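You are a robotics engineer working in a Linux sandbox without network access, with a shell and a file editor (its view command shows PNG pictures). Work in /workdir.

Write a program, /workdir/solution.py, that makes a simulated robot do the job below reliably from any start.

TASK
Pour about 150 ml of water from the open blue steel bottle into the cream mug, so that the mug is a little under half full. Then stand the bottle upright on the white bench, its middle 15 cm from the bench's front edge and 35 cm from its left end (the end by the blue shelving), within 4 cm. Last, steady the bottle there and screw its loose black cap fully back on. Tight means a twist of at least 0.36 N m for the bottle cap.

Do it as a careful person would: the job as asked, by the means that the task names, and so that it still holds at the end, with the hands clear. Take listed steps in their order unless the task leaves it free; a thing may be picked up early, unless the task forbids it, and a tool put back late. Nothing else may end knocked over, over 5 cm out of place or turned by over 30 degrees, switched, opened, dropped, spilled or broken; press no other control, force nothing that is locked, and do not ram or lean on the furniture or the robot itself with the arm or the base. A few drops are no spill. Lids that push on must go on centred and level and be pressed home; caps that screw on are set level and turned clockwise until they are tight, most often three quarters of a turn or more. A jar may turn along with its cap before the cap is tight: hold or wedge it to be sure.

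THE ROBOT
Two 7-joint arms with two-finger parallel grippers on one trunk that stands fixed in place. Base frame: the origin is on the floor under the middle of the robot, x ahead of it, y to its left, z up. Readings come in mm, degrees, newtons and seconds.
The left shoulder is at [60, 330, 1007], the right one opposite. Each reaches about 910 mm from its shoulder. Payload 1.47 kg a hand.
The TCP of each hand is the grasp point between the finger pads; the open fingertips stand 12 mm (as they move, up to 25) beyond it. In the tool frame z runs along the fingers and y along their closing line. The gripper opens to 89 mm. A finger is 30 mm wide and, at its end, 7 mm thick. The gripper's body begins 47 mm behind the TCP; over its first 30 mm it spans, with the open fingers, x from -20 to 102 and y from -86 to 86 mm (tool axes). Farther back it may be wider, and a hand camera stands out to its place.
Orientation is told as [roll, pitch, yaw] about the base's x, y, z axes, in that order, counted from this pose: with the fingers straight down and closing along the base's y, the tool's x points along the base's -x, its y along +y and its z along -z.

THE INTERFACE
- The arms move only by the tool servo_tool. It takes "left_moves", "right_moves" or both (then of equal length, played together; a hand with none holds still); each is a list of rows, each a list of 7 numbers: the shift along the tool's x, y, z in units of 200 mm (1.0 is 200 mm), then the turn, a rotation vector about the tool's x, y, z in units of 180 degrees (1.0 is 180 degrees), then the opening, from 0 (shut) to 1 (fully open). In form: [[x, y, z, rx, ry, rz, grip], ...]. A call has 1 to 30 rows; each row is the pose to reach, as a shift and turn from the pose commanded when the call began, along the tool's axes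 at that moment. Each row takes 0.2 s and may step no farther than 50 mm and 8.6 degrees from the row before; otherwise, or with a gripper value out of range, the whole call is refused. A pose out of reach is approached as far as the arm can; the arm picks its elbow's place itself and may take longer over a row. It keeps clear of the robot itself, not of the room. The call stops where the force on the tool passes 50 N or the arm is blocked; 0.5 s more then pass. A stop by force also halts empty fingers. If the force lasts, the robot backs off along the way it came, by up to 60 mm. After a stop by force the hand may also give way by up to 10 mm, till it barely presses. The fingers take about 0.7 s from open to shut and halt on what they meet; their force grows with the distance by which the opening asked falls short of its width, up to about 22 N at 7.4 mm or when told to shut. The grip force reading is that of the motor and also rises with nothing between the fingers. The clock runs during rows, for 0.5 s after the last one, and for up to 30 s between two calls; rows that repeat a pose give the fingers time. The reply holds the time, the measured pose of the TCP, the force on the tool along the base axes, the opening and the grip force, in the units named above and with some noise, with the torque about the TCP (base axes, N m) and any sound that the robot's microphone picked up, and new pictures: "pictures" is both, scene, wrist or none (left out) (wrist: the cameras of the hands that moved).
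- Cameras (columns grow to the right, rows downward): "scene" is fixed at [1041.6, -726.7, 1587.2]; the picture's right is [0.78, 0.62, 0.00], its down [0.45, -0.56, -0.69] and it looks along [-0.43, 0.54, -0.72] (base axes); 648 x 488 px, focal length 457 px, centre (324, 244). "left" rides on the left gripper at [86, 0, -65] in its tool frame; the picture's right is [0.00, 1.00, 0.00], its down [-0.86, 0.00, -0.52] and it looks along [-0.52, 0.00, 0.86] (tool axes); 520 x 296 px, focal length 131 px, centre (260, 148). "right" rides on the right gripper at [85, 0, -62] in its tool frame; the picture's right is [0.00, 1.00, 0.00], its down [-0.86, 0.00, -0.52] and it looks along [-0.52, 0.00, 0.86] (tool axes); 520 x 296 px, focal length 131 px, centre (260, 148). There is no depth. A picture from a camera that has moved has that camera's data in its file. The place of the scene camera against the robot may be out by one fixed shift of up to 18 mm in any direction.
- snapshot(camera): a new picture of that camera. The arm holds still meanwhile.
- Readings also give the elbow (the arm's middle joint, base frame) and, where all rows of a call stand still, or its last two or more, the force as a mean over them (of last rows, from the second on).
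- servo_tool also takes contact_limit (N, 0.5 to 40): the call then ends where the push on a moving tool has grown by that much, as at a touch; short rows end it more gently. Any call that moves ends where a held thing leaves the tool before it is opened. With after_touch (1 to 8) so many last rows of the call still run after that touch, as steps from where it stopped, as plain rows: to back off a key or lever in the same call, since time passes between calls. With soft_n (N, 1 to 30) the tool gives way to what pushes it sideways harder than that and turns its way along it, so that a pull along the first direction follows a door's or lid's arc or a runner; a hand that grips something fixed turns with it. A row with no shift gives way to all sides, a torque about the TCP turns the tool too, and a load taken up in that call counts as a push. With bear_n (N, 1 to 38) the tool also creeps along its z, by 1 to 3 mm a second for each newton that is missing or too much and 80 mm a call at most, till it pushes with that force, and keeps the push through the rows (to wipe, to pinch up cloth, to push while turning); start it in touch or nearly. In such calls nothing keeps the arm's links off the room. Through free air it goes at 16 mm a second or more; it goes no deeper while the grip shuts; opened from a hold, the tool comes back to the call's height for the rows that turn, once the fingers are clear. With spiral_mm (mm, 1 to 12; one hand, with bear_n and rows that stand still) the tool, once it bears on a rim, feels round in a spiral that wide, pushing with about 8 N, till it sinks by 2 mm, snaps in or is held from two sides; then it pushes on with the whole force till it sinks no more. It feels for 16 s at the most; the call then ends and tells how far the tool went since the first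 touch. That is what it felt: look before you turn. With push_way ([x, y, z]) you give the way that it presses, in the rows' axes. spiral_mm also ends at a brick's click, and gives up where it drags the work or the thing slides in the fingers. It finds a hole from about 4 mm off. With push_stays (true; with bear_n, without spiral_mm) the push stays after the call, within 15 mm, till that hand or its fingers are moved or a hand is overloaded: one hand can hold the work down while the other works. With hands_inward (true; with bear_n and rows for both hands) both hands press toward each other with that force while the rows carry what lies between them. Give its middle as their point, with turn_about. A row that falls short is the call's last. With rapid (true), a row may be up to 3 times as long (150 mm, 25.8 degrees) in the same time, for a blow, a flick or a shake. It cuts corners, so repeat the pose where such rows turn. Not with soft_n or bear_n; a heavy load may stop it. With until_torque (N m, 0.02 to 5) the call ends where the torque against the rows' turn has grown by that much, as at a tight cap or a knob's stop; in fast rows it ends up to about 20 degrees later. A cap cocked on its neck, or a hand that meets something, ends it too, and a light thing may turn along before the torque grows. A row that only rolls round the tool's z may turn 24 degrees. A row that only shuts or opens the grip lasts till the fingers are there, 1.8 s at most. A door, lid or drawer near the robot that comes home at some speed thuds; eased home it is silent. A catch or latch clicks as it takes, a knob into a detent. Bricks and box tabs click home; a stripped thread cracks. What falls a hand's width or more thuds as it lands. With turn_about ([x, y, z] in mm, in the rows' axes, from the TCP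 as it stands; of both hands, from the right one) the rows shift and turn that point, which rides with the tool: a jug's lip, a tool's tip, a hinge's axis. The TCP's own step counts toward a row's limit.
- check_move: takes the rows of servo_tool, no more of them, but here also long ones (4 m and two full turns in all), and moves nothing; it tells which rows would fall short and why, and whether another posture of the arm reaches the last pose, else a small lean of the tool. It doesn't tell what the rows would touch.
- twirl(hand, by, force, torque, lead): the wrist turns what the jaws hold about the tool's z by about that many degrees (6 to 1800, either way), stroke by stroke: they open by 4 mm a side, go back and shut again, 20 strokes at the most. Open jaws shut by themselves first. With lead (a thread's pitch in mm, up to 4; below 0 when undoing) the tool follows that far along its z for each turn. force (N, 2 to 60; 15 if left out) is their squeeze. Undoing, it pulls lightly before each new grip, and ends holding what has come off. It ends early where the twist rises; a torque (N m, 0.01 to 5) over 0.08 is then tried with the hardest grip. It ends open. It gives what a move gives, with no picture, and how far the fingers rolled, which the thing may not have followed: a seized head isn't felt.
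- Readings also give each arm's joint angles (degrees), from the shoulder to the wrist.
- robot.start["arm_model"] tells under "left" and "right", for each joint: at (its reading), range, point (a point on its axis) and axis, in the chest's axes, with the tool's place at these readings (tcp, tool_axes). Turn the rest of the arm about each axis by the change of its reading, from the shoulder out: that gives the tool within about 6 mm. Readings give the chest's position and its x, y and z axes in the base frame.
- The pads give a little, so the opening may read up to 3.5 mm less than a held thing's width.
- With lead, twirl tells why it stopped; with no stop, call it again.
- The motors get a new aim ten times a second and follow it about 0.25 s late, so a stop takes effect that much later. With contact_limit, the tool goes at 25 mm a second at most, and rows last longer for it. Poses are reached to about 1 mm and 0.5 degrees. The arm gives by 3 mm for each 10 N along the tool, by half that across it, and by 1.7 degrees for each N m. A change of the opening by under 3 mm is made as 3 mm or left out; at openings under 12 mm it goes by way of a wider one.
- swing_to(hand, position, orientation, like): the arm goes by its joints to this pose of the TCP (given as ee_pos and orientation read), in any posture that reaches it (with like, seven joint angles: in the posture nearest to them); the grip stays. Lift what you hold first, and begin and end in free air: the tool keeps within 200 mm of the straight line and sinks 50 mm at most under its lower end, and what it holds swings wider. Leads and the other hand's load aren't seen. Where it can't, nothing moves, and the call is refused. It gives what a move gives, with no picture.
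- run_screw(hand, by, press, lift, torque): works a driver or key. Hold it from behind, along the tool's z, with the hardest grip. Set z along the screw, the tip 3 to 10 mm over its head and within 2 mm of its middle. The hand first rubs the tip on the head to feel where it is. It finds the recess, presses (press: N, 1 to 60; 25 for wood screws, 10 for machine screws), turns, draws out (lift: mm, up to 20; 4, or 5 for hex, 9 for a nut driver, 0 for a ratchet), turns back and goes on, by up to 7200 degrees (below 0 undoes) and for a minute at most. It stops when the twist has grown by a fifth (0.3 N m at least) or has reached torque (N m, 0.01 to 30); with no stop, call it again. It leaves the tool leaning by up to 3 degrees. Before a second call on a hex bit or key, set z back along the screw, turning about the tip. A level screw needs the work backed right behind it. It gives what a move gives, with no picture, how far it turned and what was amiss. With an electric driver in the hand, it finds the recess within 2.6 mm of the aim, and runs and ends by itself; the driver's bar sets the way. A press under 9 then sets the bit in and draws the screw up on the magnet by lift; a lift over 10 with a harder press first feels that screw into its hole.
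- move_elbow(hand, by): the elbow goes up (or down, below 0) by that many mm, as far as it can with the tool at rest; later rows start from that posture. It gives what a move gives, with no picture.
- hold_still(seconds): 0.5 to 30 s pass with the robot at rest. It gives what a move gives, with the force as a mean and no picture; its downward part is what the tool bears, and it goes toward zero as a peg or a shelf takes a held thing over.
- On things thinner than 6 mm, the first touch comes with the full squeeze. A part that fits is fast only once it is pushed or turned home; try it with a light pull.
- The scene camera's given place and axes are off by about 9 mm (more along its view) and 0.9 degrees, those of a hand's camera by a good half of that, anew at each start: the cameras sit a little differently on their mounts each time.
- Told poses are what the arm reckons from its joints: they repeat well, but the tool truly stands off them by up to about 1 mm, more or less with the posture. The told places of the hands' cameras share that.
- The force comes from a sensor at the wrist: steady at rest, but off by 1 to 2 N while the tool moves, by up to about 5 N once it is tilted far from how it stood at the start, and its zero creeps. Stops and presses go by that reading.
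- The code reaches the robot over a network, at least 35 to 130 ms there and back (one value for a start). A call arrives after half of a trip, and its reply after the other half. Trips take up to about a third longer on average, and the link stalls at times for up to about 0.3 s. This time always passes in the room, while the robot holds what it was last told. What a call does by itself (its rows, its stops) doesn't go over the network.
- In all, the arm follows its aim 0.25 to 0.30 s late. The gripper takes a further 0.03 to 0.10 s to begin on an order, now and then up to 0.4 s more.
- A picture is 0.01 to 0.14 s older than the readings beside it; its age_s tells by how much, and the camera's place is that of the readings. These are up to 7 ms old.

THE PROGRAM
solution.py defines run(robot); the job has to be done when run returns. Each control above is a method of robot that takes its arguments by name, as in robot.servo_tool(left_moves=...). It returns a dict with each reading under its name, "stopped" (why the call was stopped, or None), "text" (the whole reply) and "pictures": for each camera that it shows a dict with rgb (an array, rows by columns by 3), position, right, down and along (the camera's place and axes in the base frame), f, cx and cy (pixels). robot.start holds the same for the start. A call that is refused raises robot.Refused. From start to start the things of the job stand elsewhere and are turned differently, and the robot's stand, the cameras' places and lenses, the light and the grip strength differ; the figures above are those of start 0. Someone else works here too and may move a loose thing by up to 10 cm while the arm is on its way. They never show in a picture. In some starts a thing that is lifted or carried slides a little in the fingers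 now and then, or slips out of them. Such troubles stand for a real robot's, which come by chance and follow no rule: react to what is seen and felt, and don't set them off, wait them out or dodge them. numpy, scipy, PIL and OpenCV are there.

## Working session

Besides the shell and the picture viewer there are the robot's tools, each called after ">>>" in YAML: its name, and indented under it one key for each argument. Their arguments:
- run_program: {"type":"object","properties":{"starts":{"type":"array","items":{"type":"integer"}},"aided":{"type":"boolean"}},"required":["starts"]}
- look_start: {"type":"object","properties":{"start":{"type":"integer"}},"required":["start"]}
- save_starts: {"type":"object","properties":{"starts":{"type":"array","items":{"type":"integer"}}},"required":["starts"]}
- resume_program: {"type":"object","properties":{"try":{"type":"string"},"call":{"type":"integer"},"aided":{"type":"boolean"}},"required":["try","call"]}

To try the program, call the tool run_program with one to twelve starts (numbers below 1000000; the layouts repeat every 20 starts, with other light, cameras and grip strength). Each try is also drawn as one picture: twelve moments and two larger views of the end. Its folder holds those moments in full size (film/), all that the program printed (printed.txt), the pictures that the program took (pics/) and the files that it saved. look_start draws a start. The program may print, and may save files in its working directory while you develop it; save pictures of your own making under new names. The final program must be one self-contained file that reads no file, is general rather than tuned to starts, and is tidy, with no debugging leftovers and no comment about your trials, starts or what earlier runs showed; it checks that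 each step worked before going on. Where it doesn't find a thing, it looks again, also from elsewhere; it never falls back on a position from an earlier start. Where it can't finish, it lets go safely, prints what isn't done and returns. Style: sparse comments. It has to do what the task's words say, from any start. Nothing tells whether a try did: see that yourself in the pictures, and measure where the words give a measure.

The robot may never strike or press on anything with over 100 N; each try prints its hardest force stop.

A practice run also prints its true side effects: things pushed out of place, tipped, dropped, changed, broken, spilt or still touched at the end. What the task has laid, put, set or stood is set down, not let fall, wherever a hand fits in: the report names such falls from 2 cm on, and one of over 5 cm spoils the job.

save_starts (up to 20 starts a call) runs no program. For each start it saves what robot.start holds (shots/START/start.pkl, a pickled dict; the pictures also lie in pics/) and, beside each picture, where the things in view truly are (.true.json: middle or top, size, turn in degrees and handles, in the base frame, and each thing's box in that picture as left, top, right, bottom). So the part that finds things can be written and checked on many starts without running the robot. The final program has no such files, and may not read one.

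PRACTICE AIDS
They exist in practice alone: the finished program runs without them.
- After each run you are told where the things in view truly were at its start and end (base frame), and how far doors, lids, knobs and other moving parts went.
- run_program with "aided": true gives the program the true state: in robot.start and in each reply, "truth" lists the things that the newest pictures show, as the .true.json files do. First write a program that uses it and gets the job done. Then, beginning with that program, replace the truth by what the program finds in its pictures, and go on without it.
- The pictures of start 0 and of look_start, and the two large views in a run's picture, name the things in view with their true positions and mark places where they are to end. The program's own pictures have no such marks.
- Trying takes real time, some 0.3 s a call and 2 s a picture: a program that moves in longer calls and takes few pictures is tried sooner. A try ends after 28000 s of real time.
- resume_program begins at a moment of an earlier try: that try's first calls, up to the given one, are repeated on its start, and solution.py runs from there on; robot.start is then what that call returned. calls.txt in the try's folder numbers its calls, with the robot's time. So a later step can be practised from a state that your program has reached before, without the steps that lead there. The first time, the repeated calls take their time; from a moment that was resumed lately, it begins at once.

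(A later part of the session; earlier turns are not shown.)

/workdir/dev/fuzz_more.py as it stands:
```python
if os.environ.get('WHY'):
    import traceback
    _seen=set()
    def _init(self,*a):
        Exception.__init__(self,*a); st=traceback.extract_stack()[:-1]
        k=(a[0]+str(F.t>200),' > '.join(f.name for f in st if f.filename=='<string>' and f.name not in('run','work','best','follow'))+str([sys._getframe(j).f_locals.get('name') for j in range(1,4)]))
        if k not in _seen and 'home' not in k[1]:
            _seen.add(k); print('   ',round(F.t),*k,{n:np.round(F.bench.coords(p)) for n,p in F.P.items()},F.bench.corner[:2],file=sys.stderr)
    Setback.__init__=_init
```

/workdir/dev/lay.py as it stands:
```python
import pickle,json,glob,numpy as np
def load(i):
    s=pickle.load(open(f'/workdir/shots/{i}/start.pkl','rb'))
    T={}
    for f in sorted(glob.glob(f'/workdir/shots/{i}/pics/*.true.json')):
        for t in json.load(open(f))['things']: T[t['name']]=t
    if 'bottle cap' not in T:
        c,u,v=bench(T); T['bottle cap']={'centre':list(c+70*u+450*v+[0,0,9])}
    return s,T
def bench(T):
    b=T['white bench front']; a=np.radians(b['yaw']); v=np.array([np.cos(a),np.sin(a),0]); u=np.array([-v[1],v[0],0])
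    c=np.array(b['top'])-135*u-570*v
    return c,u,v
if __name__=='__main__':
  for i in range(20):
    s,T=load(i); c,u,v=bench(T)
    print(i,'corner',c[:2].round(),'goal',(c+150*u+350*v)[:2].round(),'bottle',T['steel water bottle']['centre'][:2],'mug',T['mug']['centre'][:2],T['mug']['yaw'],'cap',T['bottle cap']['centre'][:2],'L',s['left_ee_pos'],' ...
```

>>> run_program:
  starts: [3000,3001,3002,3003,3004,3005,3006,3007,3008,3009,3011,3016]
  aided: true

```text
start 3000: the program ran to its end; ended at 961 s after 670 calls; force stops 0; side effects: bottle/cap was dropped, not set down; picture: runs/028_start3000/film.png
truly, at the start (base frame, mm): steel water bottle middle [591.0, -17.0, 866.0], turned 102.0 degrees; mug middle [576.0, -208.0, 807.0], turned -16.0 degrees; bottle cap middle [570.0, 100.0, 769.0], turned -90.0 degrees
truly, at the end (base frame, mm): steel water bottle middle [650.0, 185.0, 866.0], turned 132.0 degrees; mug middle [576.0, -208.0, 807.0], turned -16.0 degrees; white bench front top [635.0, -20.0, 760.0], turned -90.0 degrees; bottle cap middle [650.0, 185.0, 968.0], turned -102.0 degrees; sponge middle [808.0, 340.0, 776.0]; nail brush middle [805.0, 200.0, 777.0], turned -66.0 degrees; detector test piece middle [840.0, 470.0, 764.0], turned -10.0 degrees; sticker backing card middle [815.0, 60.0, 761.0], turned -90.0 degrees
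truly, parts that move: boot tongue turns from 0 (shut) to 75 (open) degrees: -0 at the start, -0 to -0 on the way, -0 at the end; detector switch slides from 0 (shut) to 16 (open) mm: 0 at the start, 0 to 0 on the way, 0 at the end
Setback: the bottle slid in the fingers.
DROP at [570.  99. 958.] Setback: dropped 1.
-> (array([ 92., 441.]), 769, 'from bottle', 107) True
DROP at [ 618.  285. 1051.] Setback: dropped 2.
-> (array([158., 258.]), 769, 'from bottle', 73) True
Setback: the cap lay upside down.
DROP at [ 587.  208. 1054.] Setback: dropped 3.
-> (array([ 28., 419.]), 769, 'from bottle', 139) True
DROP at [ 579.  299. 1066.] Setback: dropped 4.
-> (array([ 89., 254.]), 769, 'from bottle', 114) True
Done: about 150 ml poured.

start 3001: the program ran to its end; ended at 526 s after 390 calls; force stops 0; side effects: bottle/cap on the floor; bottle/cap was dropped, not set down; picture: runs/028_start3001/film.png
truly, at the start (base frame, mm): steel water bottle middle [618.0, -125.0, 866.0], turned -135.0 degrees; mug middle [681.0, -431.0, 807.0], turned -3.0 degrees; white bench front top [635.0, -70.0, 760.0], turned -90.0 degrees; bottle cap middle [570.0, 50.0, 769.0], turned -90.0 degrees
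truly, at the end (base frame, mm): steel water bottle middle [651.0, 150.0, 866.0], turned -97.0 degrees; mug middle [681.0, -431.0, 807.0], turned -3.0 degrees; white bench front top [635.0, -70.0, 760.0], turned -90.0 degrees; boot tongue middle [864.0, -333.0, 868.0], turned to -0.0 degrees (shut 0.0, open 75.0); boot upper middle [868.0, -331.0, 827.0], turned -86.0 degrees
truly, parts that move: boot tongue turns from 0 (shut) to 75 (open) degrees: -0 at the start, -0 to -0 on the way, -0 at the end; detector switch slides from 0 (shut) to 16 (open) mm: 0 at the start, 0 to 0 on the way, 0 at the end
DROP at [ 622.  290. 1072.] Setback: dropped 1.
-> (array([209., 226.]), 769, 'from bottle', 138) True
DROP at [ 636.  173. 1053.] Setback: dropped 2.
-> None False
Setback: the cap was not found.
Setback: the cap was not found.
Not done: screwing the cap on.

start 3002: the program ran to its end; ended at 599 s after 461 calls; force stops 0; side effects: bottle/cap on the floor; picture: runs/028_start3002/film.png
truly, at the start (base frame, mm): steel water bottle middle [632.0, 78.0, 866.0], turned -147.0 degrees; mug middle [555.0, -202.0, 807.0], turned -30.0 degrees; white bench front top [585.0, -20.0, 760.0], turned -90.0 degrees; bottle cap middle [520.0, 100.0, 769.0], turned -90.0 degrees
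truly, at the end (base frame, mm): steel water bottle middle [600.0, 226.0, 866.0], turned -134.0 degrees; mug middle [555.0, -202.0, 807.0], turned -30.0 degrees; white bench front top [585.0, -20.0, 760.0], turned -90.0 degrees; boot tongue middle [814.0, -283.0, 868.0], turned to -0.0 degrees (shut 0.0, open 75.0); boot upper middle [819.0, -281.0, 827.0], turned -86.0 degrees; pen middle [760.0, -60.0, 765.0], turned -10.0 degrees
truly, parts that move: detector switch slides from 0 (shut) to 16 (open) mm: 0 at the start, 0 to 0 on the way, 0 at the end; boot tongue turns from 0 (shut) to 75 (open) degrees: -0 at the start, -0 to -0 on the way, -0 at the end; count key slides from 0 (shut) to 6 (open) mm: -0 at the start, -0 to -0 on the way, -0 at the end; zero key slides from 0 (shut) to 6 (open) mm: -0 at the start, -0 to -0 on the way, -0 at the end
DROP at [520. 100. 876.] Setback: dropped 1.
-> (array([128., 449.]), 769, 'from bottle', 100) True
DROP at [579. 103. 876.] Setback: dropped 2.
-> (array([125., 444.]), 769, 'from bottle', 122) True
DROP at [ 574.  205. 1047.] Setback: dropped 3.
-> None False
Setback: the cap was not found.
Setback: the cap was not found.
Not done: screwing the cap on.

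start 3003: the program ran to its end; ended at 452 s after 341 calls; force stops 0; side effects: bottle/cap on the floor; bottle/cap was dropped, not set down; picture: runs/028_start3003/film.png
truly, at the start (base frame, mm): steel water bottle middle [645.0, -23.0, 866.0], turned -150.0 degrees; mug middle [660.0, -174.0, 807.0], turned -39.0 degrees; white bench front top [635.0, -20.0, 760.0], turned -90.0 degrees; bottle cap middle [570.0, 100.0, 769.0], turned -90.0 degrees
truly, at the end (base frame, mm): steel water bottle middle [651.0, 200.0, 866.0], turned -120.0 degrees; mug middle [660.0, -174.0, 807.0], turned -39.0 degrees; white bench front top [635.0, -20.0, 760.0], turned -90.0 degrees; boot tongue middle [864.0, -283.0, 868.0], turned to -0.0 degrees (shut 0.0, open 75.0); boot upper middle [869.0, -281.0, 827.0], turned -86.0 degrees
truly, parts that move: detector switch slides from 0 (shut) to 16 (open) mm: 0 at the start, 0 to 0 on the way, 0 at the end; boot tongue turns from 0 (shut) to 75 (open) degrees: -0 at the start, -0 to -0 on the way, -0 at the end; count key slides from 0 (shut) to 6 (open) mm: -0 at the start, -0 to -0 on the way, -0 at the end
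DROP at [ 608.  231. 1036.] Setback: dropped 1.
-> None False
Setback: the cap was not found.
Setback: the cap was not found.
Not done: screwing the cap on.

start 3004: the program ran to its end; ended at 612 s after 406 calls; force stops 0; side effects: bottle/cap was dropped, not set down; picture: runs/028_start3004/film.png
truly, at the start (base frame, mm): steel water bottle middle [775.0, -38.0, 866.0], turned -87.0 degrees; mug middle [677.0, -182.0, 807.0], turned 96.0 degrees; white bench front top [685.0, -70.0, 760.0], turned -90.0 degrees
truly, at the end (base frame, mm): steel water bottle middle [702.0, 153.0, 866.0], turned -53.0 degrees; mug middle [677.0, -182.0, 807.0], turned 96.0 degrees; white bench front top [685.0, -70.0, 760.0], turned -90.0 degrees; bottle cap middle [702.0, 153.0, 968.0], turned 25.0 degrees; nail brush middle [855.0, 150.0, 777.0], turned -66.0 degrees; sponge middle [858.0, 290.0, 776.0]; detector test piece middle [890.0, 420.0, 764.0], turned -10.0 degrees; sticker backing card middle [865.0, 10.0, 761.0], turned -90.0 degrees
truly, parts that move: detector switch slides from 0 (shut) to 16 (open) mm: 0 at the start, 0 to 0 on the way, 0 at the end; boot tongue turns from 0 (shut) to 75 (open) degrees: -0 at the start, -0 to -0 on the way, -0 at the end
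DROP at [621.  51. 876.] Setback: dropped 1.
-> (array([ 72., 445.]), 769, 'from bottle', 126) True
DROP at [ 609.  363. 1092.] Setback: dropped 2.
-> (array([14., 73.]), 769, 'from bottle', 309) True
DROP at [ 627.   30. 1095.] Setback: dropped 3.
-> (array([ 77., 533.]), 769, 'from bottle', 199) True
DROP at [592.  44. 971.] Setback: dropped 4.
-> (array([ 48., 457.]), 769, 'from bottle', 151) True
Done: about 150 ml poured.

start 3005: the program ran to its end; ended at 783 s after 587 calls; force stops 0; side effects: bottle/cap on the floor; bottle/cap was dropped, not set down; picture: runs/028_start3005/film.png
truly, at the start (base frame, mm): steel water bottle middle [782.0, 44.0, 866.0], turned 179.0 degrees; mug middle [622.0, -129.0, 807.0], turned 29.0 degrees; white bench front top [685.0, -20.0, 760.0], turned -90.0 degrees
truly, at the end (base frame, mm): steel water bottle middle [700.0, 200.0, 866.0], turned -154.0 degrees; mug middle [622.0, -129.0, 807.0], turned 29.0 degrees; white bench front top [685.0, -20.0, 760.0], turned -90.0 degrees; boot tongue middle [914.0, -283.0, 868.0], turned to -0.0 degrees (shut 0.0, open 75.0)
truly, parts that move: detector switch slides from 0 (shut) to 16 (open) mm: 0 at the start, 0 to 0 on the way, 0 at the end; boot tongue turns from 0 (shut) to 75 (open) degrees: -0 at the start, -0 to -0 on the way, -0 at the end
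DROP at [ 613.  217. 1050.] Setback: dropped 1.
-> (array([ 36., 452.]), 769, 'from bottle', 154) True
DROP at [ 592.  215. 1050.] Setback: dropped 2.
-> (array([ 47., 310.]), 769, 'from bottle', 110) True
DROP at [ 632.  288. 1051.] Setback: dropped 3.
-> (array([ 75., 257.]), 769, 'from bottle', 144) True
Setback: the left arm was stopped: stopped in row 6 (left hand): the held thing left the tool; the commanded pose is now the measured one.
Setback: the cap was not found.
Setback: the cap was not found.
Not done: screwing the cap on.

start 3006: the program ran to its end; ended at 485 s after 339 calls; force stops 0; side effects: none; picture: runs/028_start3006/film.png
truly, at the start (base frame, mm): steel water bottle middle [564.0, -194.0, 866.0], turned 103.0 degrees; mug middle [666.0, -200.0, 807.0], turned 89.0 degrees; white bench front top [635.0, -70.0, 760.0], turned -90.0 degrees
truly, at the end (base frame, mm): steel water bottle middle [650.0, 131.0, 866.0], turned 143.0 degrees; mug middle [666.0, -200.0, 807.0], turned 89.0 degrees; white bench front top [635.0, -70.0, 760.0], turned -90.0 degrees; bottle cap middle [650.0, 131.0, 968.0], turned -41.0 degrees; sponge middle [808.0, 290.0, 776.0]; nail brush middle [805.0, 150.0, 777.0], turned -66.0 degrees; detector test piece middle [840.0, 420.0, 764.0], turned -10.0 degrees; sticker backing card middle [815.0, 10.0, 761.0], turned -90.0 degrees
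truly, parts that move: boot tongue turns from 0 (shut) to 75 (open) degrees: -0 at the start, -0 to -0 on the way, -0 at the end; detector switch slides from 0 (shut) to 16 (open) mm: 0 at the start, 0 to 0 on the way, 0 at the end
Setback: the bottle slid in the fingers.
DROP at [ 622.  263. 1064.] Setback: dropped 1.
-> (array([137., 246.]), 769, 'from bottle', 104) True
Done: about 150 ml poured.

start 3007: the program ran to its end; ended at 437 s after 322 calls; force stops 0; side effects: bottle/cap was dropped, not set down; picture: runs/028_start3007/film.png
truly, at the start (base frame, mm): steel water bottle middle [592.0, -77.0, 866.0], turned -163.0 degrees; mug middle [756.0, 98.0, 807.0], turned 71.0 degrees; white bench front top [685.0, 30.0, 760.0], turned -90.0 degrees
truly, at the end (base frame, mm): steel water bottle middle [699.0, 229.0, 866.0], turned -173.0 degrees; mug middle [756.0, 98.0, 807.0], turned 71.0 degrees; white bench front top [685.0, 30.0, 760.0], turned -90.0 degrees; boot tongue middle [914.0, -233.0, 868.0], turned to -0.0 degrees (shut 0.0, open 75.0); bottle cap middle [744.0, -245.0, 769.0], turned 12.0 degrees; boot upper middle [919.0, -231.0, 827.0], turned -86.0 degrees; count key middle [910.0, -435.0, 816.0], slid to -0.0 (shut 0.0, open 6.0); zero key middle [910.0, -467.0, 816.0], slid to -0.0 (shut 0.0, open 6.0); pen middle [860.0, -10.0, 765.0], turned -10.0 degrees; bundle ticket middle [1020.0, -25.0, 760.0], turned 0.0 degrees; detector switch middle [918.0, 100.0, 796.0], slid to 0.0 (shut 0.0, open 16.0); sticker backing card middle [865.0, 110.0, 761.0], turned -90.0 degrees
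truly, parts that move: boot tongue turns from 0 (shut) to 75 (open) degrees: -0 at the start, -0 to -0 on the way, -0 at the end; detector switch slides from 0 (shut) to 16 (open) mm: 0 at the start, 0 to 0 on the way, 0 at the end; count key slides from 0 (shut) to 6 (open) mm: -0 at the start, -0 to -0 on the way, -0 at the end; zero key slides from 0 (shut) to 6 (open) mm: -0 at the start, -0 to -0 on the way, -0 at the end
DROP at [ 609.  320. 1063.] Setback: dropped 1.
-> (array([ 65., 279.]), 769, 'from bottle', 110) True
DROP at [ 606.  418. 1068.] Setback: dropped 2.
-> (array([111., 162.]), 769, 'from bottle', 212) True
DROP at [ 637.  110. 1081.] Setback: dropped 3.
-> (array([195., 845.]), 769, 'from bottle', 477) True
DROP at [ 742. -244.  876.] Setback: dropped 4.
Setback: the right arm fell short.
Setback: the right arm fell short.
Not done: screwing the cap on.

start 3008: the program ran to its end; ended at 969 s after 706 calls; force stops 0; side effects: bottle/cap was dropped, not set down; picture: runs/028_start3008/film.png
truly, at the start (base frame, mm): steel water bottle middle [519.0, 1.0, 866.0], turned -174.0 degrees; mug middle [513.0, -269.0, 807.0], turned -154.0 degrees; white bench front top [585.0, -20.0, 760.0], turned -90.0 degrees; bottle cap middle [520.0, 100.0, 769.0], turned -90.0 degrees
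truly, at the end (base frame, mm): steel water bottle middle [599.0, 105.0, 866.0], turned -179.0 degrees; mug middle [513.0, -269.0, 807.0], turned -154.0 degrees; white bench front top [585.0, -20.0, 760.0], turned -90.0 degrees; bottle cap middle [512.0, 296.0, 769.0], turned -154.0 degrees; sticker backing card middle [765.0, 60.0, 761.0], turned -90.0 degrees; nail brush middle [755.0, 200.0, 777.0], turned -66.0 degrees; detector switch middle [818.0, 50.0, 796.0], slid to 0.0 (shut 0.0, open 16.0); pen middle [760.0, -60.0, 765.0], turned -10.0 degrees
truly, parts that move: detector switch slides from 0 (shut) to 16 (open) mm: 0 at the start, 0 to 0 on the way, 0 at the end; boot tongue turns from 0 (shut) to 75 (open) degrees: -0 at the start, -0 to -0 on the way, -0 at the end; count key slides from 0 (shut) to 6 (open) mm: -0 at the start, -0 to -0 on the way, -0 at the end; zero key slides from 0 (shut) to 6 (open) mm: -0 at the start, -0 to -0 on the way, -0 at the end
DROP at [ 576.  173. 1024.] Setback: dropped 1.
-> (array([104., 480.]), 769, 'from bottle', 137) True
DROP at [511. 106. 931.] Setback: dropped 2.
-> (array([  4., 385.]), 769, 'from bottle', 150) True
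DROP at [454. 166. 986.] Setback: dropped 3.
-> (array([  5., 387.]), 769, 'from bottle', 150) True
Setback: the cap lay upside down.
DROP at [ 527.  196. 1045.] Setback: dropped 4.
-> (array([ 89., 335.]), 769, 'from bottle', 64) True
Setback: the bottle slid in the fingers.
Setback: the bottle slid in the fingers.
Not done: standing the bottle on its spot; screwing the cap on.

start 3009: the program ran to its end; ended at 339 s after 240 calls; force stops 0; side effects: bottle/cap was dropped, not set down; picture: runs/028_start3009/film.png
truly, at the start (base frame, mm): steel water bottle middle [720.0, -141.0, 866.0], turned 74.0 degrees; mug middle [688.0, -435.0, 807.0], turned -142.0 degrees; white bench front top [635.0, -20.0, 760.0], turned -90.0 degrees
truly, at the end (base frame, mm): steel water bottle middle [651.0, 202.0, 866.0], turned 127.0 degrees; mug middle [688.0, -435.0, 807.0], turned -142.0 degrees; white bench front top [635.0, -20.0, 760.0], turned -90.0 degrees
truly, parts that move: boot tongue turns from 0 (shut) to 75 (open) degrees: -0 at the start, -0 to -0 on the way, -0 at the end; detector switch slides from 0 (shut) to 16 (open) mm: 0 at the start, 0 to 0 on the way, 0 at the end; count key slides from 0 (shut) to 6 (open) mm: -0 at the start, -0 to -0 on the way, -0 at the end; zero key slides from 0 (shut) to 6 (open) mm: -0 at the start, -0 to -0 on the way, -0 at the end
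DROP at [ 569.  100. 1008.] Setback: dropped 1.
-> (array([ 11., 471.]), 769, 'from bottle', 186) True
DROP at [ 544.    5. 1066.] Setback: dropped 2.
-> (array([149., 934.]), 769, 'from bottle', 585) True
Setback: neither arm has a safe way.
Setback: neither arm has a safe way.
Not done: screwing the cap on.

start 3011: the program ran to its end; ended at 445 s after 342 calls; force stops 0; side effects: bottle/cap on the floor; picture: runs/028_start3011/film.png
truly, at the start (base frame, mm): steel water bottle middle [606.0, -52.0, 866.0], turned -40.0 degrees; mug middle [721.0, -200.0, 807.0], turned 88.0 degrees; white bench front top [635.0, -20.0, 760.0], turned -90.0 degrees; bottle cap middle [570.0, 100.0, 769.0], turned -90.0 degrees
truly, at the end (base frame, mm): steel water bottle middle [650.0, 197.0, 866.0], turned -2.0 degrees; mug middle [721.0, -200.0, 807.0], turned 88.0 degrees; white bench front top [635.0, -20.0, 760.0], turned -90.0 degrees; boot tongue middle [864.0, -283.0, 868.0], turned to -0.0 degrees (shut 0.0, open 75.0); boot upper middle [869.0, -281.0, 827.0], turned -86.0 degrees
truly, parts that move: boot tongue turns from 0 (shut) to 75 (open) degrees: -0 at the start, -0 to -0 on the way, -0 at the end; detector switch slides from 0 (shut) to 16 (open) mm: 0 at the start, 0 to 0 on the way, 0 at the end; count key slides from 0 (shut) to 6 (open) mm: -0 at the start, -0 to -0 on the way, -0 at the end
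DROP at [ 623.  230. 1040.] Setback: dropped 1.
-> None False
Setback: the cap was not found.
Setback: the cap was not found.
Not done: screwing the cap on.

start 3016: the program ran to its end; ended at 319 s after 212 calls; force stops 0; side effects: none; picture: runs/028_start3016/film.png
truly, at the start (base frame, mm): steel water bottle middle [334.0, -383.0, 866.0], turned -134.0 degrees; mug middle [142.0, -794.0, 807.0], turned -161.0 degrees; white bench front top [400.0, -428.0, 760.0], turned -135.0 degrees; bottle cap middle [438.0, -297.0, 769.0], turned -135.0 degrees
truly, at the end (base frame, mm): steel water bottle middle [567.0, -278.0, 866.0], turned -110.0 degrees; mug middle [142.0, -794.0, 807.0], turned -161.0 degrees; white bench front top [400.0, -428.0, 760.0], turned -135.0 degrees; bottle cap middle [567.0, -278.0, 967.0], turned -75.0 degrees; pen middle [495.0, -580.0, 765.0], turned -55.0 degrees; nail brush middle [675.0, -392.0, 777.0], turned -111.0 degrees; sponge middle [776.0, -295.0, 776.0]; detector switch middle [614.0, -543.0, 796.0], slid to 0.0 (shut 0.0, open 16.0); sticker backing card middle [583.0, -498.0, 761.0], turned -135.0 degrees; boot tongue middle [376.0, -776.0, 868.0], turned to -0.0 degrees (shut 0.0, open 75.0); boot upper middle [381.0, -777.0, 827.0], turned -131.0 degrees
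truly, parts that move: boot tongue turns from 0 (shut) to 75 (open) degrees: -0 at the start, -0 to -0 on the way, -0 at the end; detector switch slides from 0 (shut) to 16 (open) mm: 0 at the start, 0 to 0 on the way, 0 at the end
Setback: the bottle slid in the fingers.
Done: about 150 ml poured.
```

```bash
cd /workdir; python3 - <<'EOF'
import glob,re,numpy as np
dz=[];first=[];sp=0;n=0
for d in sorted(glob.glob('runs/0[12]*_start*')):
    if d[5:8] not in ('019','021','026','027','028'): continue
    L=open(d+'/notes.txt').read().split('\n')
    z=None
    for a,b in zip(L,L[1:]):
        if a.startswith('   held cap'):
            v=[float(x) for x in re.search(r'\[(.*)\]',a).group(1).split()]
            if b.startswith('   neck'): dz.append(v[2]-26.5)
        if a.startswith('pressed {}'):
            n+=1; sp+=b.startswith('pressed {\'sp')
            first.append([float(x) for x in re.findall(r'\[([^\]]*)\]',a)[0].split()]+[float(x) for x in re.findall(r'\[([^\]]*)\]',a)[1].split()])
print(np.round(sorted(dz),1)); print(n,sp); f=np.array(first); print(np.percentile(f,(0,5,50,95,100),axis=0).round(1))
EOF
grep -E "SETBACK|^cap|costs" runs/028_start3007/notes.txt | tail -8; grep -n "" runs/028_start3007/trace.txt | tail -32 | cut -c1-200
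```

```text
[-3.7 -3.6 -2.  -1.8 -1.5 -1.4 -1.3 -1.1 -1.1 -1.1 -1.1 -1.1 -1.1 -0.9
 -0.7 -0.6 -0.6 -0.5 -0.4 -0.4 -0.4 -0.3 -0.3 -0.3 -0.3 -0.3 -0.3 -0.3
 -0.2 -0.1 -0.1 -0.1 -0.1 -0.1 -0.1  0.   0.1  0.1  0.2  0.2  0.2  0.2
  0.2  0.3  0.4  0.4  0.5  0.6  0.6  0.6]
50 8
[[-0.8 -0.8 -0.4 -2.9 -0.9  3.8]
 [-0.4 -0.4  0.3 -2.7 -0.5  4.2]
 [ 0.2  0.1 11.3 -0.6  0.4  5.6]
 [ 0.9  0.6 12.2  1.2  1.5  6.9]
 [ 1.   1.  13.1  1.4  1.8  7.6]]
cap left 0.92 [-2.33 -3.92 -7.49 99.46 -0.51 84.42 90.25] 90.0
SETBACK dropped 3 357.5
   costs []
   costs [('right', 0.39)]
cap right 0.39 [  44.01   10.34  -41.78   85.35    6.88   86.93 -137.68] 90.0
SETBACK dropped 4 428.2
SETBACK the right arm fell short 431.0
SETBACK the right arm fell short 432.9
291:servo_tool {} 393.2 ('l', [360.5, 450.0, 1176.9], [-0.6, 0.3, 0.0], 88.8) ('r', [498.7, -83.9, 1149.7], [0.4, 0.6, -0.2], 88.8)  
292:snapshot {'camera': 'right'} None ('l', None, None, None) ('r', None, None, None)  
293:servo_tool {} 396.0 ('l', [360.4, 449.6, 1177.0], [-0.1, 0.2, -0.1], 88.8) ('r', [472.0, -116.6, 1090.1], [0.3, 0.8, -0.3], 88.8)  
294:snapshot {'camera': 'right'} None ('l', None, None, None) ('r', None, None, None)  
295:servo_tool {} 398.3 ('l', [360.4, 449.7, 1177.0], [-0.7, 0.0, -0.3], 88.8) ('r', [432.6, -7.1, 1119.3], [0.7, 0.7, -0.3], 88.8)  
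296:snapshot {'camera': 'right'} None ('l', None, None, None) ('r', None, None, None)  
297:snapshot {'camera': 'scene'} None ('l', None, None, None) ('r', None, None, None)  
298:servo_tool {} 404.1 ('l', [360.4, 449.7, 1177.0], [-0.6, -0.1, -0.3], 88.8) ('r', [432.6, -7.3, 1119.2], [0.5, 0.4, -0.2], 66.9)  
299:swing_to {'hand': 'right'} 405.6 ('l', [360.4, 449.6, 1177.1], [-0.3, 0.2, 0.4], 88.8) ('r', [478.1, -116.2, 1190.7], [0.7, 0.8, -0.2], 66.9)  
300:swing_to {'hand': 'right'} 407.1 ('l', [360.4, 449.8, 1177.0], [-0.4, 0.6, 0.2], 88.8) ('r', [515.0, -182.2, 1184.6], [0.3, 0.7, -0.3], 66.9)  
301:swing_to {'hand': 'right'} 408.5 ('l', [360.5, 449.6, 1177.0], [-0.3, 0.4, 0.0], 88.8) ('r', [571.3, -265.4, 1099.7], [0.3, 0.5, -0.5], 66.9)  
302:servo_tool {} 409.3 ('l', [360.4, 449.7, 1177.0], [-0.4, 0.2, -0.2], 88.8) ('r', [570.3, -265.6, 1099.9], [0.3, 0.7, -0.5], 66.9)  
303:snapshot {'camera': 'scene'} None ('l', None, None, None) ('r', None, None, None)  
304:servo_tool {} 411.7 ('l', [360.3, 449.8, 1177.1], [-0.3, 0.3, -0.1], 88.8) ('r', [701.1, -250.3, 1025.5], [0.2, 0.8, 0.0], 66.9)  
305:snapshot {'camera': 'right'} None ('l', None, None, None) ('r', None, None, None)  
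306:servo_tool {'contact_limit': 6} 418.2 ('l', [360.4, 449.7, 1177.0], [-0.5, 0.1, 0.0], 88.8) ('r', [743.2, -243.6, 891.3], [0.4, 0.6, -0.3], 66.9)  
307:snapshot {'camera': 'right'} None ('l', None, None, None) ('r', None, None, None)  
308:servo_tool {'contact_limit': 6} 421.6 ('l', [360.4, 449.7, 1177.0], [-0.6, 0.1, 0.0], 88.8) ('r', [744.1, -244.5, 826.2], [0.3, 0.7, -0.4], 66.9)  
309:snapshot {'camera': 'right'} None ('l', None, None, None) ('r', None, None, None)  
310:servo_tool {'contact_limit': 6} 424.0 ('l', [360.4, 449.7, 1177.0], [-0.6, 0.3, 0.2], 88.8) ('r', [743.9, -244.5, 786.6], [0.1, 0.6, -0.2], 66.9)  
311:servo_tool {} 425.4 ('l', [360.4, 449.7, 1177.0], [-0.6, 0.1, 0.0], 88.8) ('r', [743.9, -244.5, 786.7], [0.2, 0.6, -0.1], 45.3)  
312:servo_tool {} 426.6 ('l', [360.4, 449.7, 1177.0], [-0.8, 0.2, 0.1], 88.8) ('r', [743.7, -244.6, 817.1], [0.3, 0.8, -0.3], 45.3)  
313:snapshot {'camera': 'right'} None ('l', None, None, None) ('r', None, None, None)  
314:servo_tool {} 428.2 ('l', [360.4, 449.7, 1177.0], [-0.5, 0.3, -0.1], 88.8) ('r', [741.9, -244.6, 891.1], [0.3, 1.4, -0.5], 57.9)  
315:servo_tool {} 429.4 ('l', [360.4, 449.7, 1177.0], [-0.7, 0.2, -0.2], 88.8) ('r', [741.9, -244.8, 890.6], [0.5, 0.6, -0.3], 67.2)  
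316:servo_tool {} 431.0 ('l', [360.4, 449.5, 1177.0], [-0.3, 0.0, 0.1], 88.8) ('r', [741.2, -245.0, 976.4], [0.1, 0.6, -0.3], 67.2)  
317:servo_tool {} 432.0 ('l', [360.4, 449.7, 1177.0], [-0.3, 0.1, 0.2], 88.8) ('r', [741.4, -244.8, 976.7], [0.2, 0.7, -0.3], 67.2)  
318:servo_tool {} 432.9 ('l', [360.4, 449.7, 1177.0], [-0.3, 0.3, 0.1], 88.8) ('r', [739.1, -245.9, 982.6], [0.3, 0.9, -0.2], 67.2)  
319:servo_tool {} 434.0 ('l', [360.4, 449.7, 1177.0], [-0.3, 0.3, 0.3], 88.8) ('r', [739.2, -245.7, 982.5], [0.5, 0.8, -0.4], 67.2)  
320:servo_tool {} 434.8 ('l', [360.4, 449.6, 1177.1], [-0.8, 0.3, 0.2], 88.8) ('r', [738.6, -245.6, 984.8], [0.4, 0.6, -0.3], 67.2)  
321:servo_tool {} 435.8 ('l', [360.4, 449.7, 1177.0], [-0.6, 0.4, 0.3], 88.8) ('r', [738.6, -245.6, 985.0], [0.4, 0.7, -0.4], 67.2)  
322:servo_tool {} 436.6 ('l', [360.4, 449.7, 1177.0], [-0.4, 0.5, 0.0], 88.8) ('r', [736.6, -246.3, 994.4], [0.1, 0.7, -0.1], 67.2)  
```

```bash
cd /workdir; rm -rf dev/src_v27; cp -r src dev/src_v27; cat dev/fuzz.py
```

```text
"""kinematic stand-in with perfect sight: python3 fuzz.py mode seeds..."""
import sys,time,os,types,io
sys.path.insert(0,'/workdir/dev')
import lay
NOTES=[]
def note(*a): NOTES.append(a)
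for f in ('a_geom','b_plan','c_arm','d_water','e_see','f_job'): exec(open(f'/workdir/src/{f}.py').read())
np.set_printoptions(precision=1,suppress=True,linewidth=200)
class Fake:
    class Refused(Exception): pass
    def __init__(s,i,mode,rng):
        st,T=lay.load(i); s.start={k:v for k,v in st.items() if k!='pictures'}; s.t=0; s.mode=mode; s.rng=rng
        c,u,v=lay.bench(T); s.bench=Bench(c,float(bearing(u)))
        s.P={'bottle':at_height(T['steel water bottle']['centre'],760),'cap':at_height(T['bottle cap']['centre'],760),
             'mug':at_height(np.array(T['mug']['centre'])-19*heading(T['mug']['yaw']),760)}
        s.k={h:Kinematics(st['arm_model'][h],np.array(st['chest position'])) for h in HANDS}
        s.q={h:np.array([st[h+'_joint angles']]) for h in HANDS}; s.gap={h:89 for h in HANDS}; s.held={}; s.V=s.V0=rng.uniform(250,450); s.worst=(99,''); s.capped=False; s.log=[]; s.up=-1 if mode=='flip' else 1
    def move_thing(s,n,lo=50,hi=100):
        for _ in range(500):
            p=s.P[n]+s.rng.uniform(lo,hi)*heading(s.rng.uniform(0,360)); u,v=s.bench.coords(p)
            r={'bottle':38,'cap':23,'mug':55}
            if r[n]<u<250 and v>r[n] and all(apart(p,q)>r[n]+r[m]+10 for m,q in s.P.items() if m!=n): break
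        s.P[n]=p; s.log.append((n,np.round(s.bench.coords(p)).tolist()))
    def pose(s,h):
        p,R,_,_=s.k[h].forward(s.q[h]); return p[0],R[0]
    def check(s,h):
        p,R,L=s.k[h].links(s.q[h]); B=np.vstack([L[0][1:],carried(hand_balls(s.gap[h]),p[0],R[0])[8:]])
        for n,c in s.P.items():
            if any(v[0]==n for v in s.held.values()) or (n=='cap' and s.capped): continue
            for _,r,hh in posts_of(n,c):
                g=(np.hypot((np.hypot(*(B[:,:2]-c[:2]).T)-r).clip(0),(B[:,2]-760-hh).clip(0))-B[:,3]).min()
                if g<s.worst[0]: s.worst=(round(g),n,round(s.t))
    def reply(s,**kw):
        o=dict(time=s.t,stopped=None,pictures={})
        for h in HANDS:
            p,R=s.pose(h)
            o.update({h+'_ee_pos':p,h+'_orientation':to_rpy(R),h+'_finger_gap':s.gap[h],h+'_joint angles':s.q[h][0],h+'_mean force':[0,0,0],h+'_force':[0,0,0]})
            if h in s.held:
                n,c=s.held[h]; s.P[n]=p+R@c
                if n=='bottle':
                    th=np.degrees(np.arccos(np.clip(R[2,0],-1,1)))
                    if th>20:
                        for _ in range(10): s.V-=(s.t-s.t0)/10*0.46*np.interp(s.V,Water.holds(th,Water.HEADS),Water.HEADS)**1.5
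                    o[h+'_mean force']=[0,0,-1.6-s.V*.00981]
        s.t0=s.t; o.update(kw); return o
    def servo_tool(s,left_moves=None,right_moves=None,**kw):
        h='left' if left_moves else 'right'; rows=np.array(left_moves or right_moves); p0,R0=s.pose(h); stopped=None
        d=np.diff(np.vstack([np.zeros(7),rows]),axis=0)
        assert np.linalg.norm(d[:,:3],axis=1).max()<=0.25 and len(rows)<=30
        Rs=rotvec(np.vstack([np.zeros(3),rows[:,3:6]])*np.pi); assert np.degrees(np.linalg.norm(logrot(Rs[1:]@Rs[:-1].swapaxes(1,2)),axis=1)).max()<8.6
        if 'bear_n' in kw: rows[:,2]+=15/200
        for r in rows:
            q,m=s.k[h].solve(s.q[h],(p0+R0@r[:3]*200)[None],(R0@rotvec(r[3:6]*np.pi))[None],4); s.q[h]=np.clip(q,s.k[h].low,s.k[h].high); s.t+=.2; s.check(h)
            p,R=s.pose(h)
            if h in s.held and 'contact_limit' in kw and (p+R@s.held[h][1])[2]<759.5: stopped='touch'; break
        s.t+=.5; g=rows[-1,6]*89; p,R=s.pose(h)
        if g>50 and h in s.held:
            n=s.held.pop(h)[0]
            if n=='bottle' or s.P[n][2]<800: s.P[n]=at_height(s.P[n],760)
        for n,w,z in(('cap',45.6,20),('bottle',74.5,105)):
            if g<w and np.linalg.norm(s.P[n]+z*UP-p)<30 and h not in s.held and not(n=='cap' and (s.capped or abs(R[2,2])<0.5)): s.held[h]=(n,R.T@(s.P[n]-p))
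        if g<45 and h not in s.held and abs(R[2,2])<0.5:
            for o in list(s.held):
                po,Ro=s.pose(o)
                if s.held[o][0]=='cap' and np.linalg.norm(po+35*Ro[:,2]-p)<8: s.held[h]=('cap',26.5*UP); s.up*=-1
        s.gap[h]=(45.6 if 'cap' in s.held[h][0] else 74.5) if h in s.held else g
        if s.mode=='drop' and not s.log and s.held.get(h,[0])[0]=='cap' and p[2]>1000:
            s.held.pop(h); s.P['cap']=at_height(s.P['cap'],760); s.move_thing('cap',0,200); s.up=s.rng.choice([-1,1]); s.log.append(int(s.up)); s.gap[h]=0; stopped='left the tool'
        return s.reply(stopped=stopped)
    def swing_to(s,hand,position,orientation,like):
        q0=s.q[hand]
        for f in (.25,.5,.75,1): s.q[hand]=q0+f*(np.array([like])-q0); s.check(hand)
        s.t+=2; return s.reply()
    def hold_still(s,seconds): s.t+=seconds; return s.reply()
    def twirl(s,hand,**kw): s.held.pop(hand,None); s.gap[hand]=68; s.capped=True; return s.reply(stopped='torque',**{'fingers rolled':260})
NS=types.SimpleNamespace
def look(self,c):
    a=self.arms.get(c); v=NS(hand=c,tool=a and (a.p,a.R)); v.behind=lambda b:v; return v
def take_in(self,views,names): self.bench=F.bench; self.places={n:at_height(F.P[n],760) for n in names}; return []
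def find(self,n,views,near=None): return NS(found=near is None or apart(F.P[n],near)<140,foot=F.P[n])
def watch(self):
    for n in ('mug','cap'):
        if n in self.places and apart(self.places[n],F.P[n])>20: self.places[n]=at_height(F.P[n],760); raise Moved(n+' moved')
Sight.look,Sight.take_in,Sight.find,Sight.watch=look,take_in,find,watch
def held_bottle(v): return NS(found=True,grip_foot=F.held[v.hand][1],lean=0,score=1,support=1,foot=F.P['bottle'],frame=np.eye(3))
def held_cap(v,foot,d): return foot
def upside_down(v,foot): return F.up<0
def find_neck(v,foot): return F.P['bottle']+BOTTLE_H*UP
def water_in_mug(v,m): return F.V0-F.V
plain_go=Job.go
def go(self,arm,plan):
    who=sys._getframe(1).f_code.co_name
    if not F.log and (F.mode,who) in (('cap','take_cap'),('cap0','grip_bottle'),('mug','grip_bottle'),('bottle','grip_bottle')): F.move_thing(F.mode.rstrip('0'))
    if not F.log and F.mode=='late' and who=='grip_bottle' and self.holding('cap'): F.move_thing('bottle')
    plain_go(self,arm,plan)
Job.go=go
exec(open('/workdir/dev/fuzz_more.py').read())
if __name__=='__main__':
  for mode in sys.argv[1].split(','):
   for i in range(int(sys.argv[2]),int(sys.argv[3])):
    t=time.time(); F=Fake(i%20,mode,np.random.default_rng(i)); NOTES.clear(); out=io.StringIO()
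    try:
        with contextlib.redirect_stdout(out): run(F)
    except Exception as e:
        import traceback; traceback.print_exc()
    L=out.getvalue().strip().split('\n'); ok=F.capped and apart(F.P['bottle'],F.bench.point(*SPOT))<32 and abs(F.V0-F.V-150)<10 and F.up>0
    S=[l[9:-1] for l in L[:-1]]
    print('ok ' if ok else 'BAD',mode,i,F.log,'ml %.0f'%(F.V0-F.V),'t %.0f'%F.t,'gap',F.worst,'cpu %.0f'%(time.time()-t),{s:S.count(s) for s in S if 'moved' not in s or S.count(s)>1} or '',[round(float(n[2]),1) for n in NOTES if n[0] in('take','cap')] ,flush=True)
```

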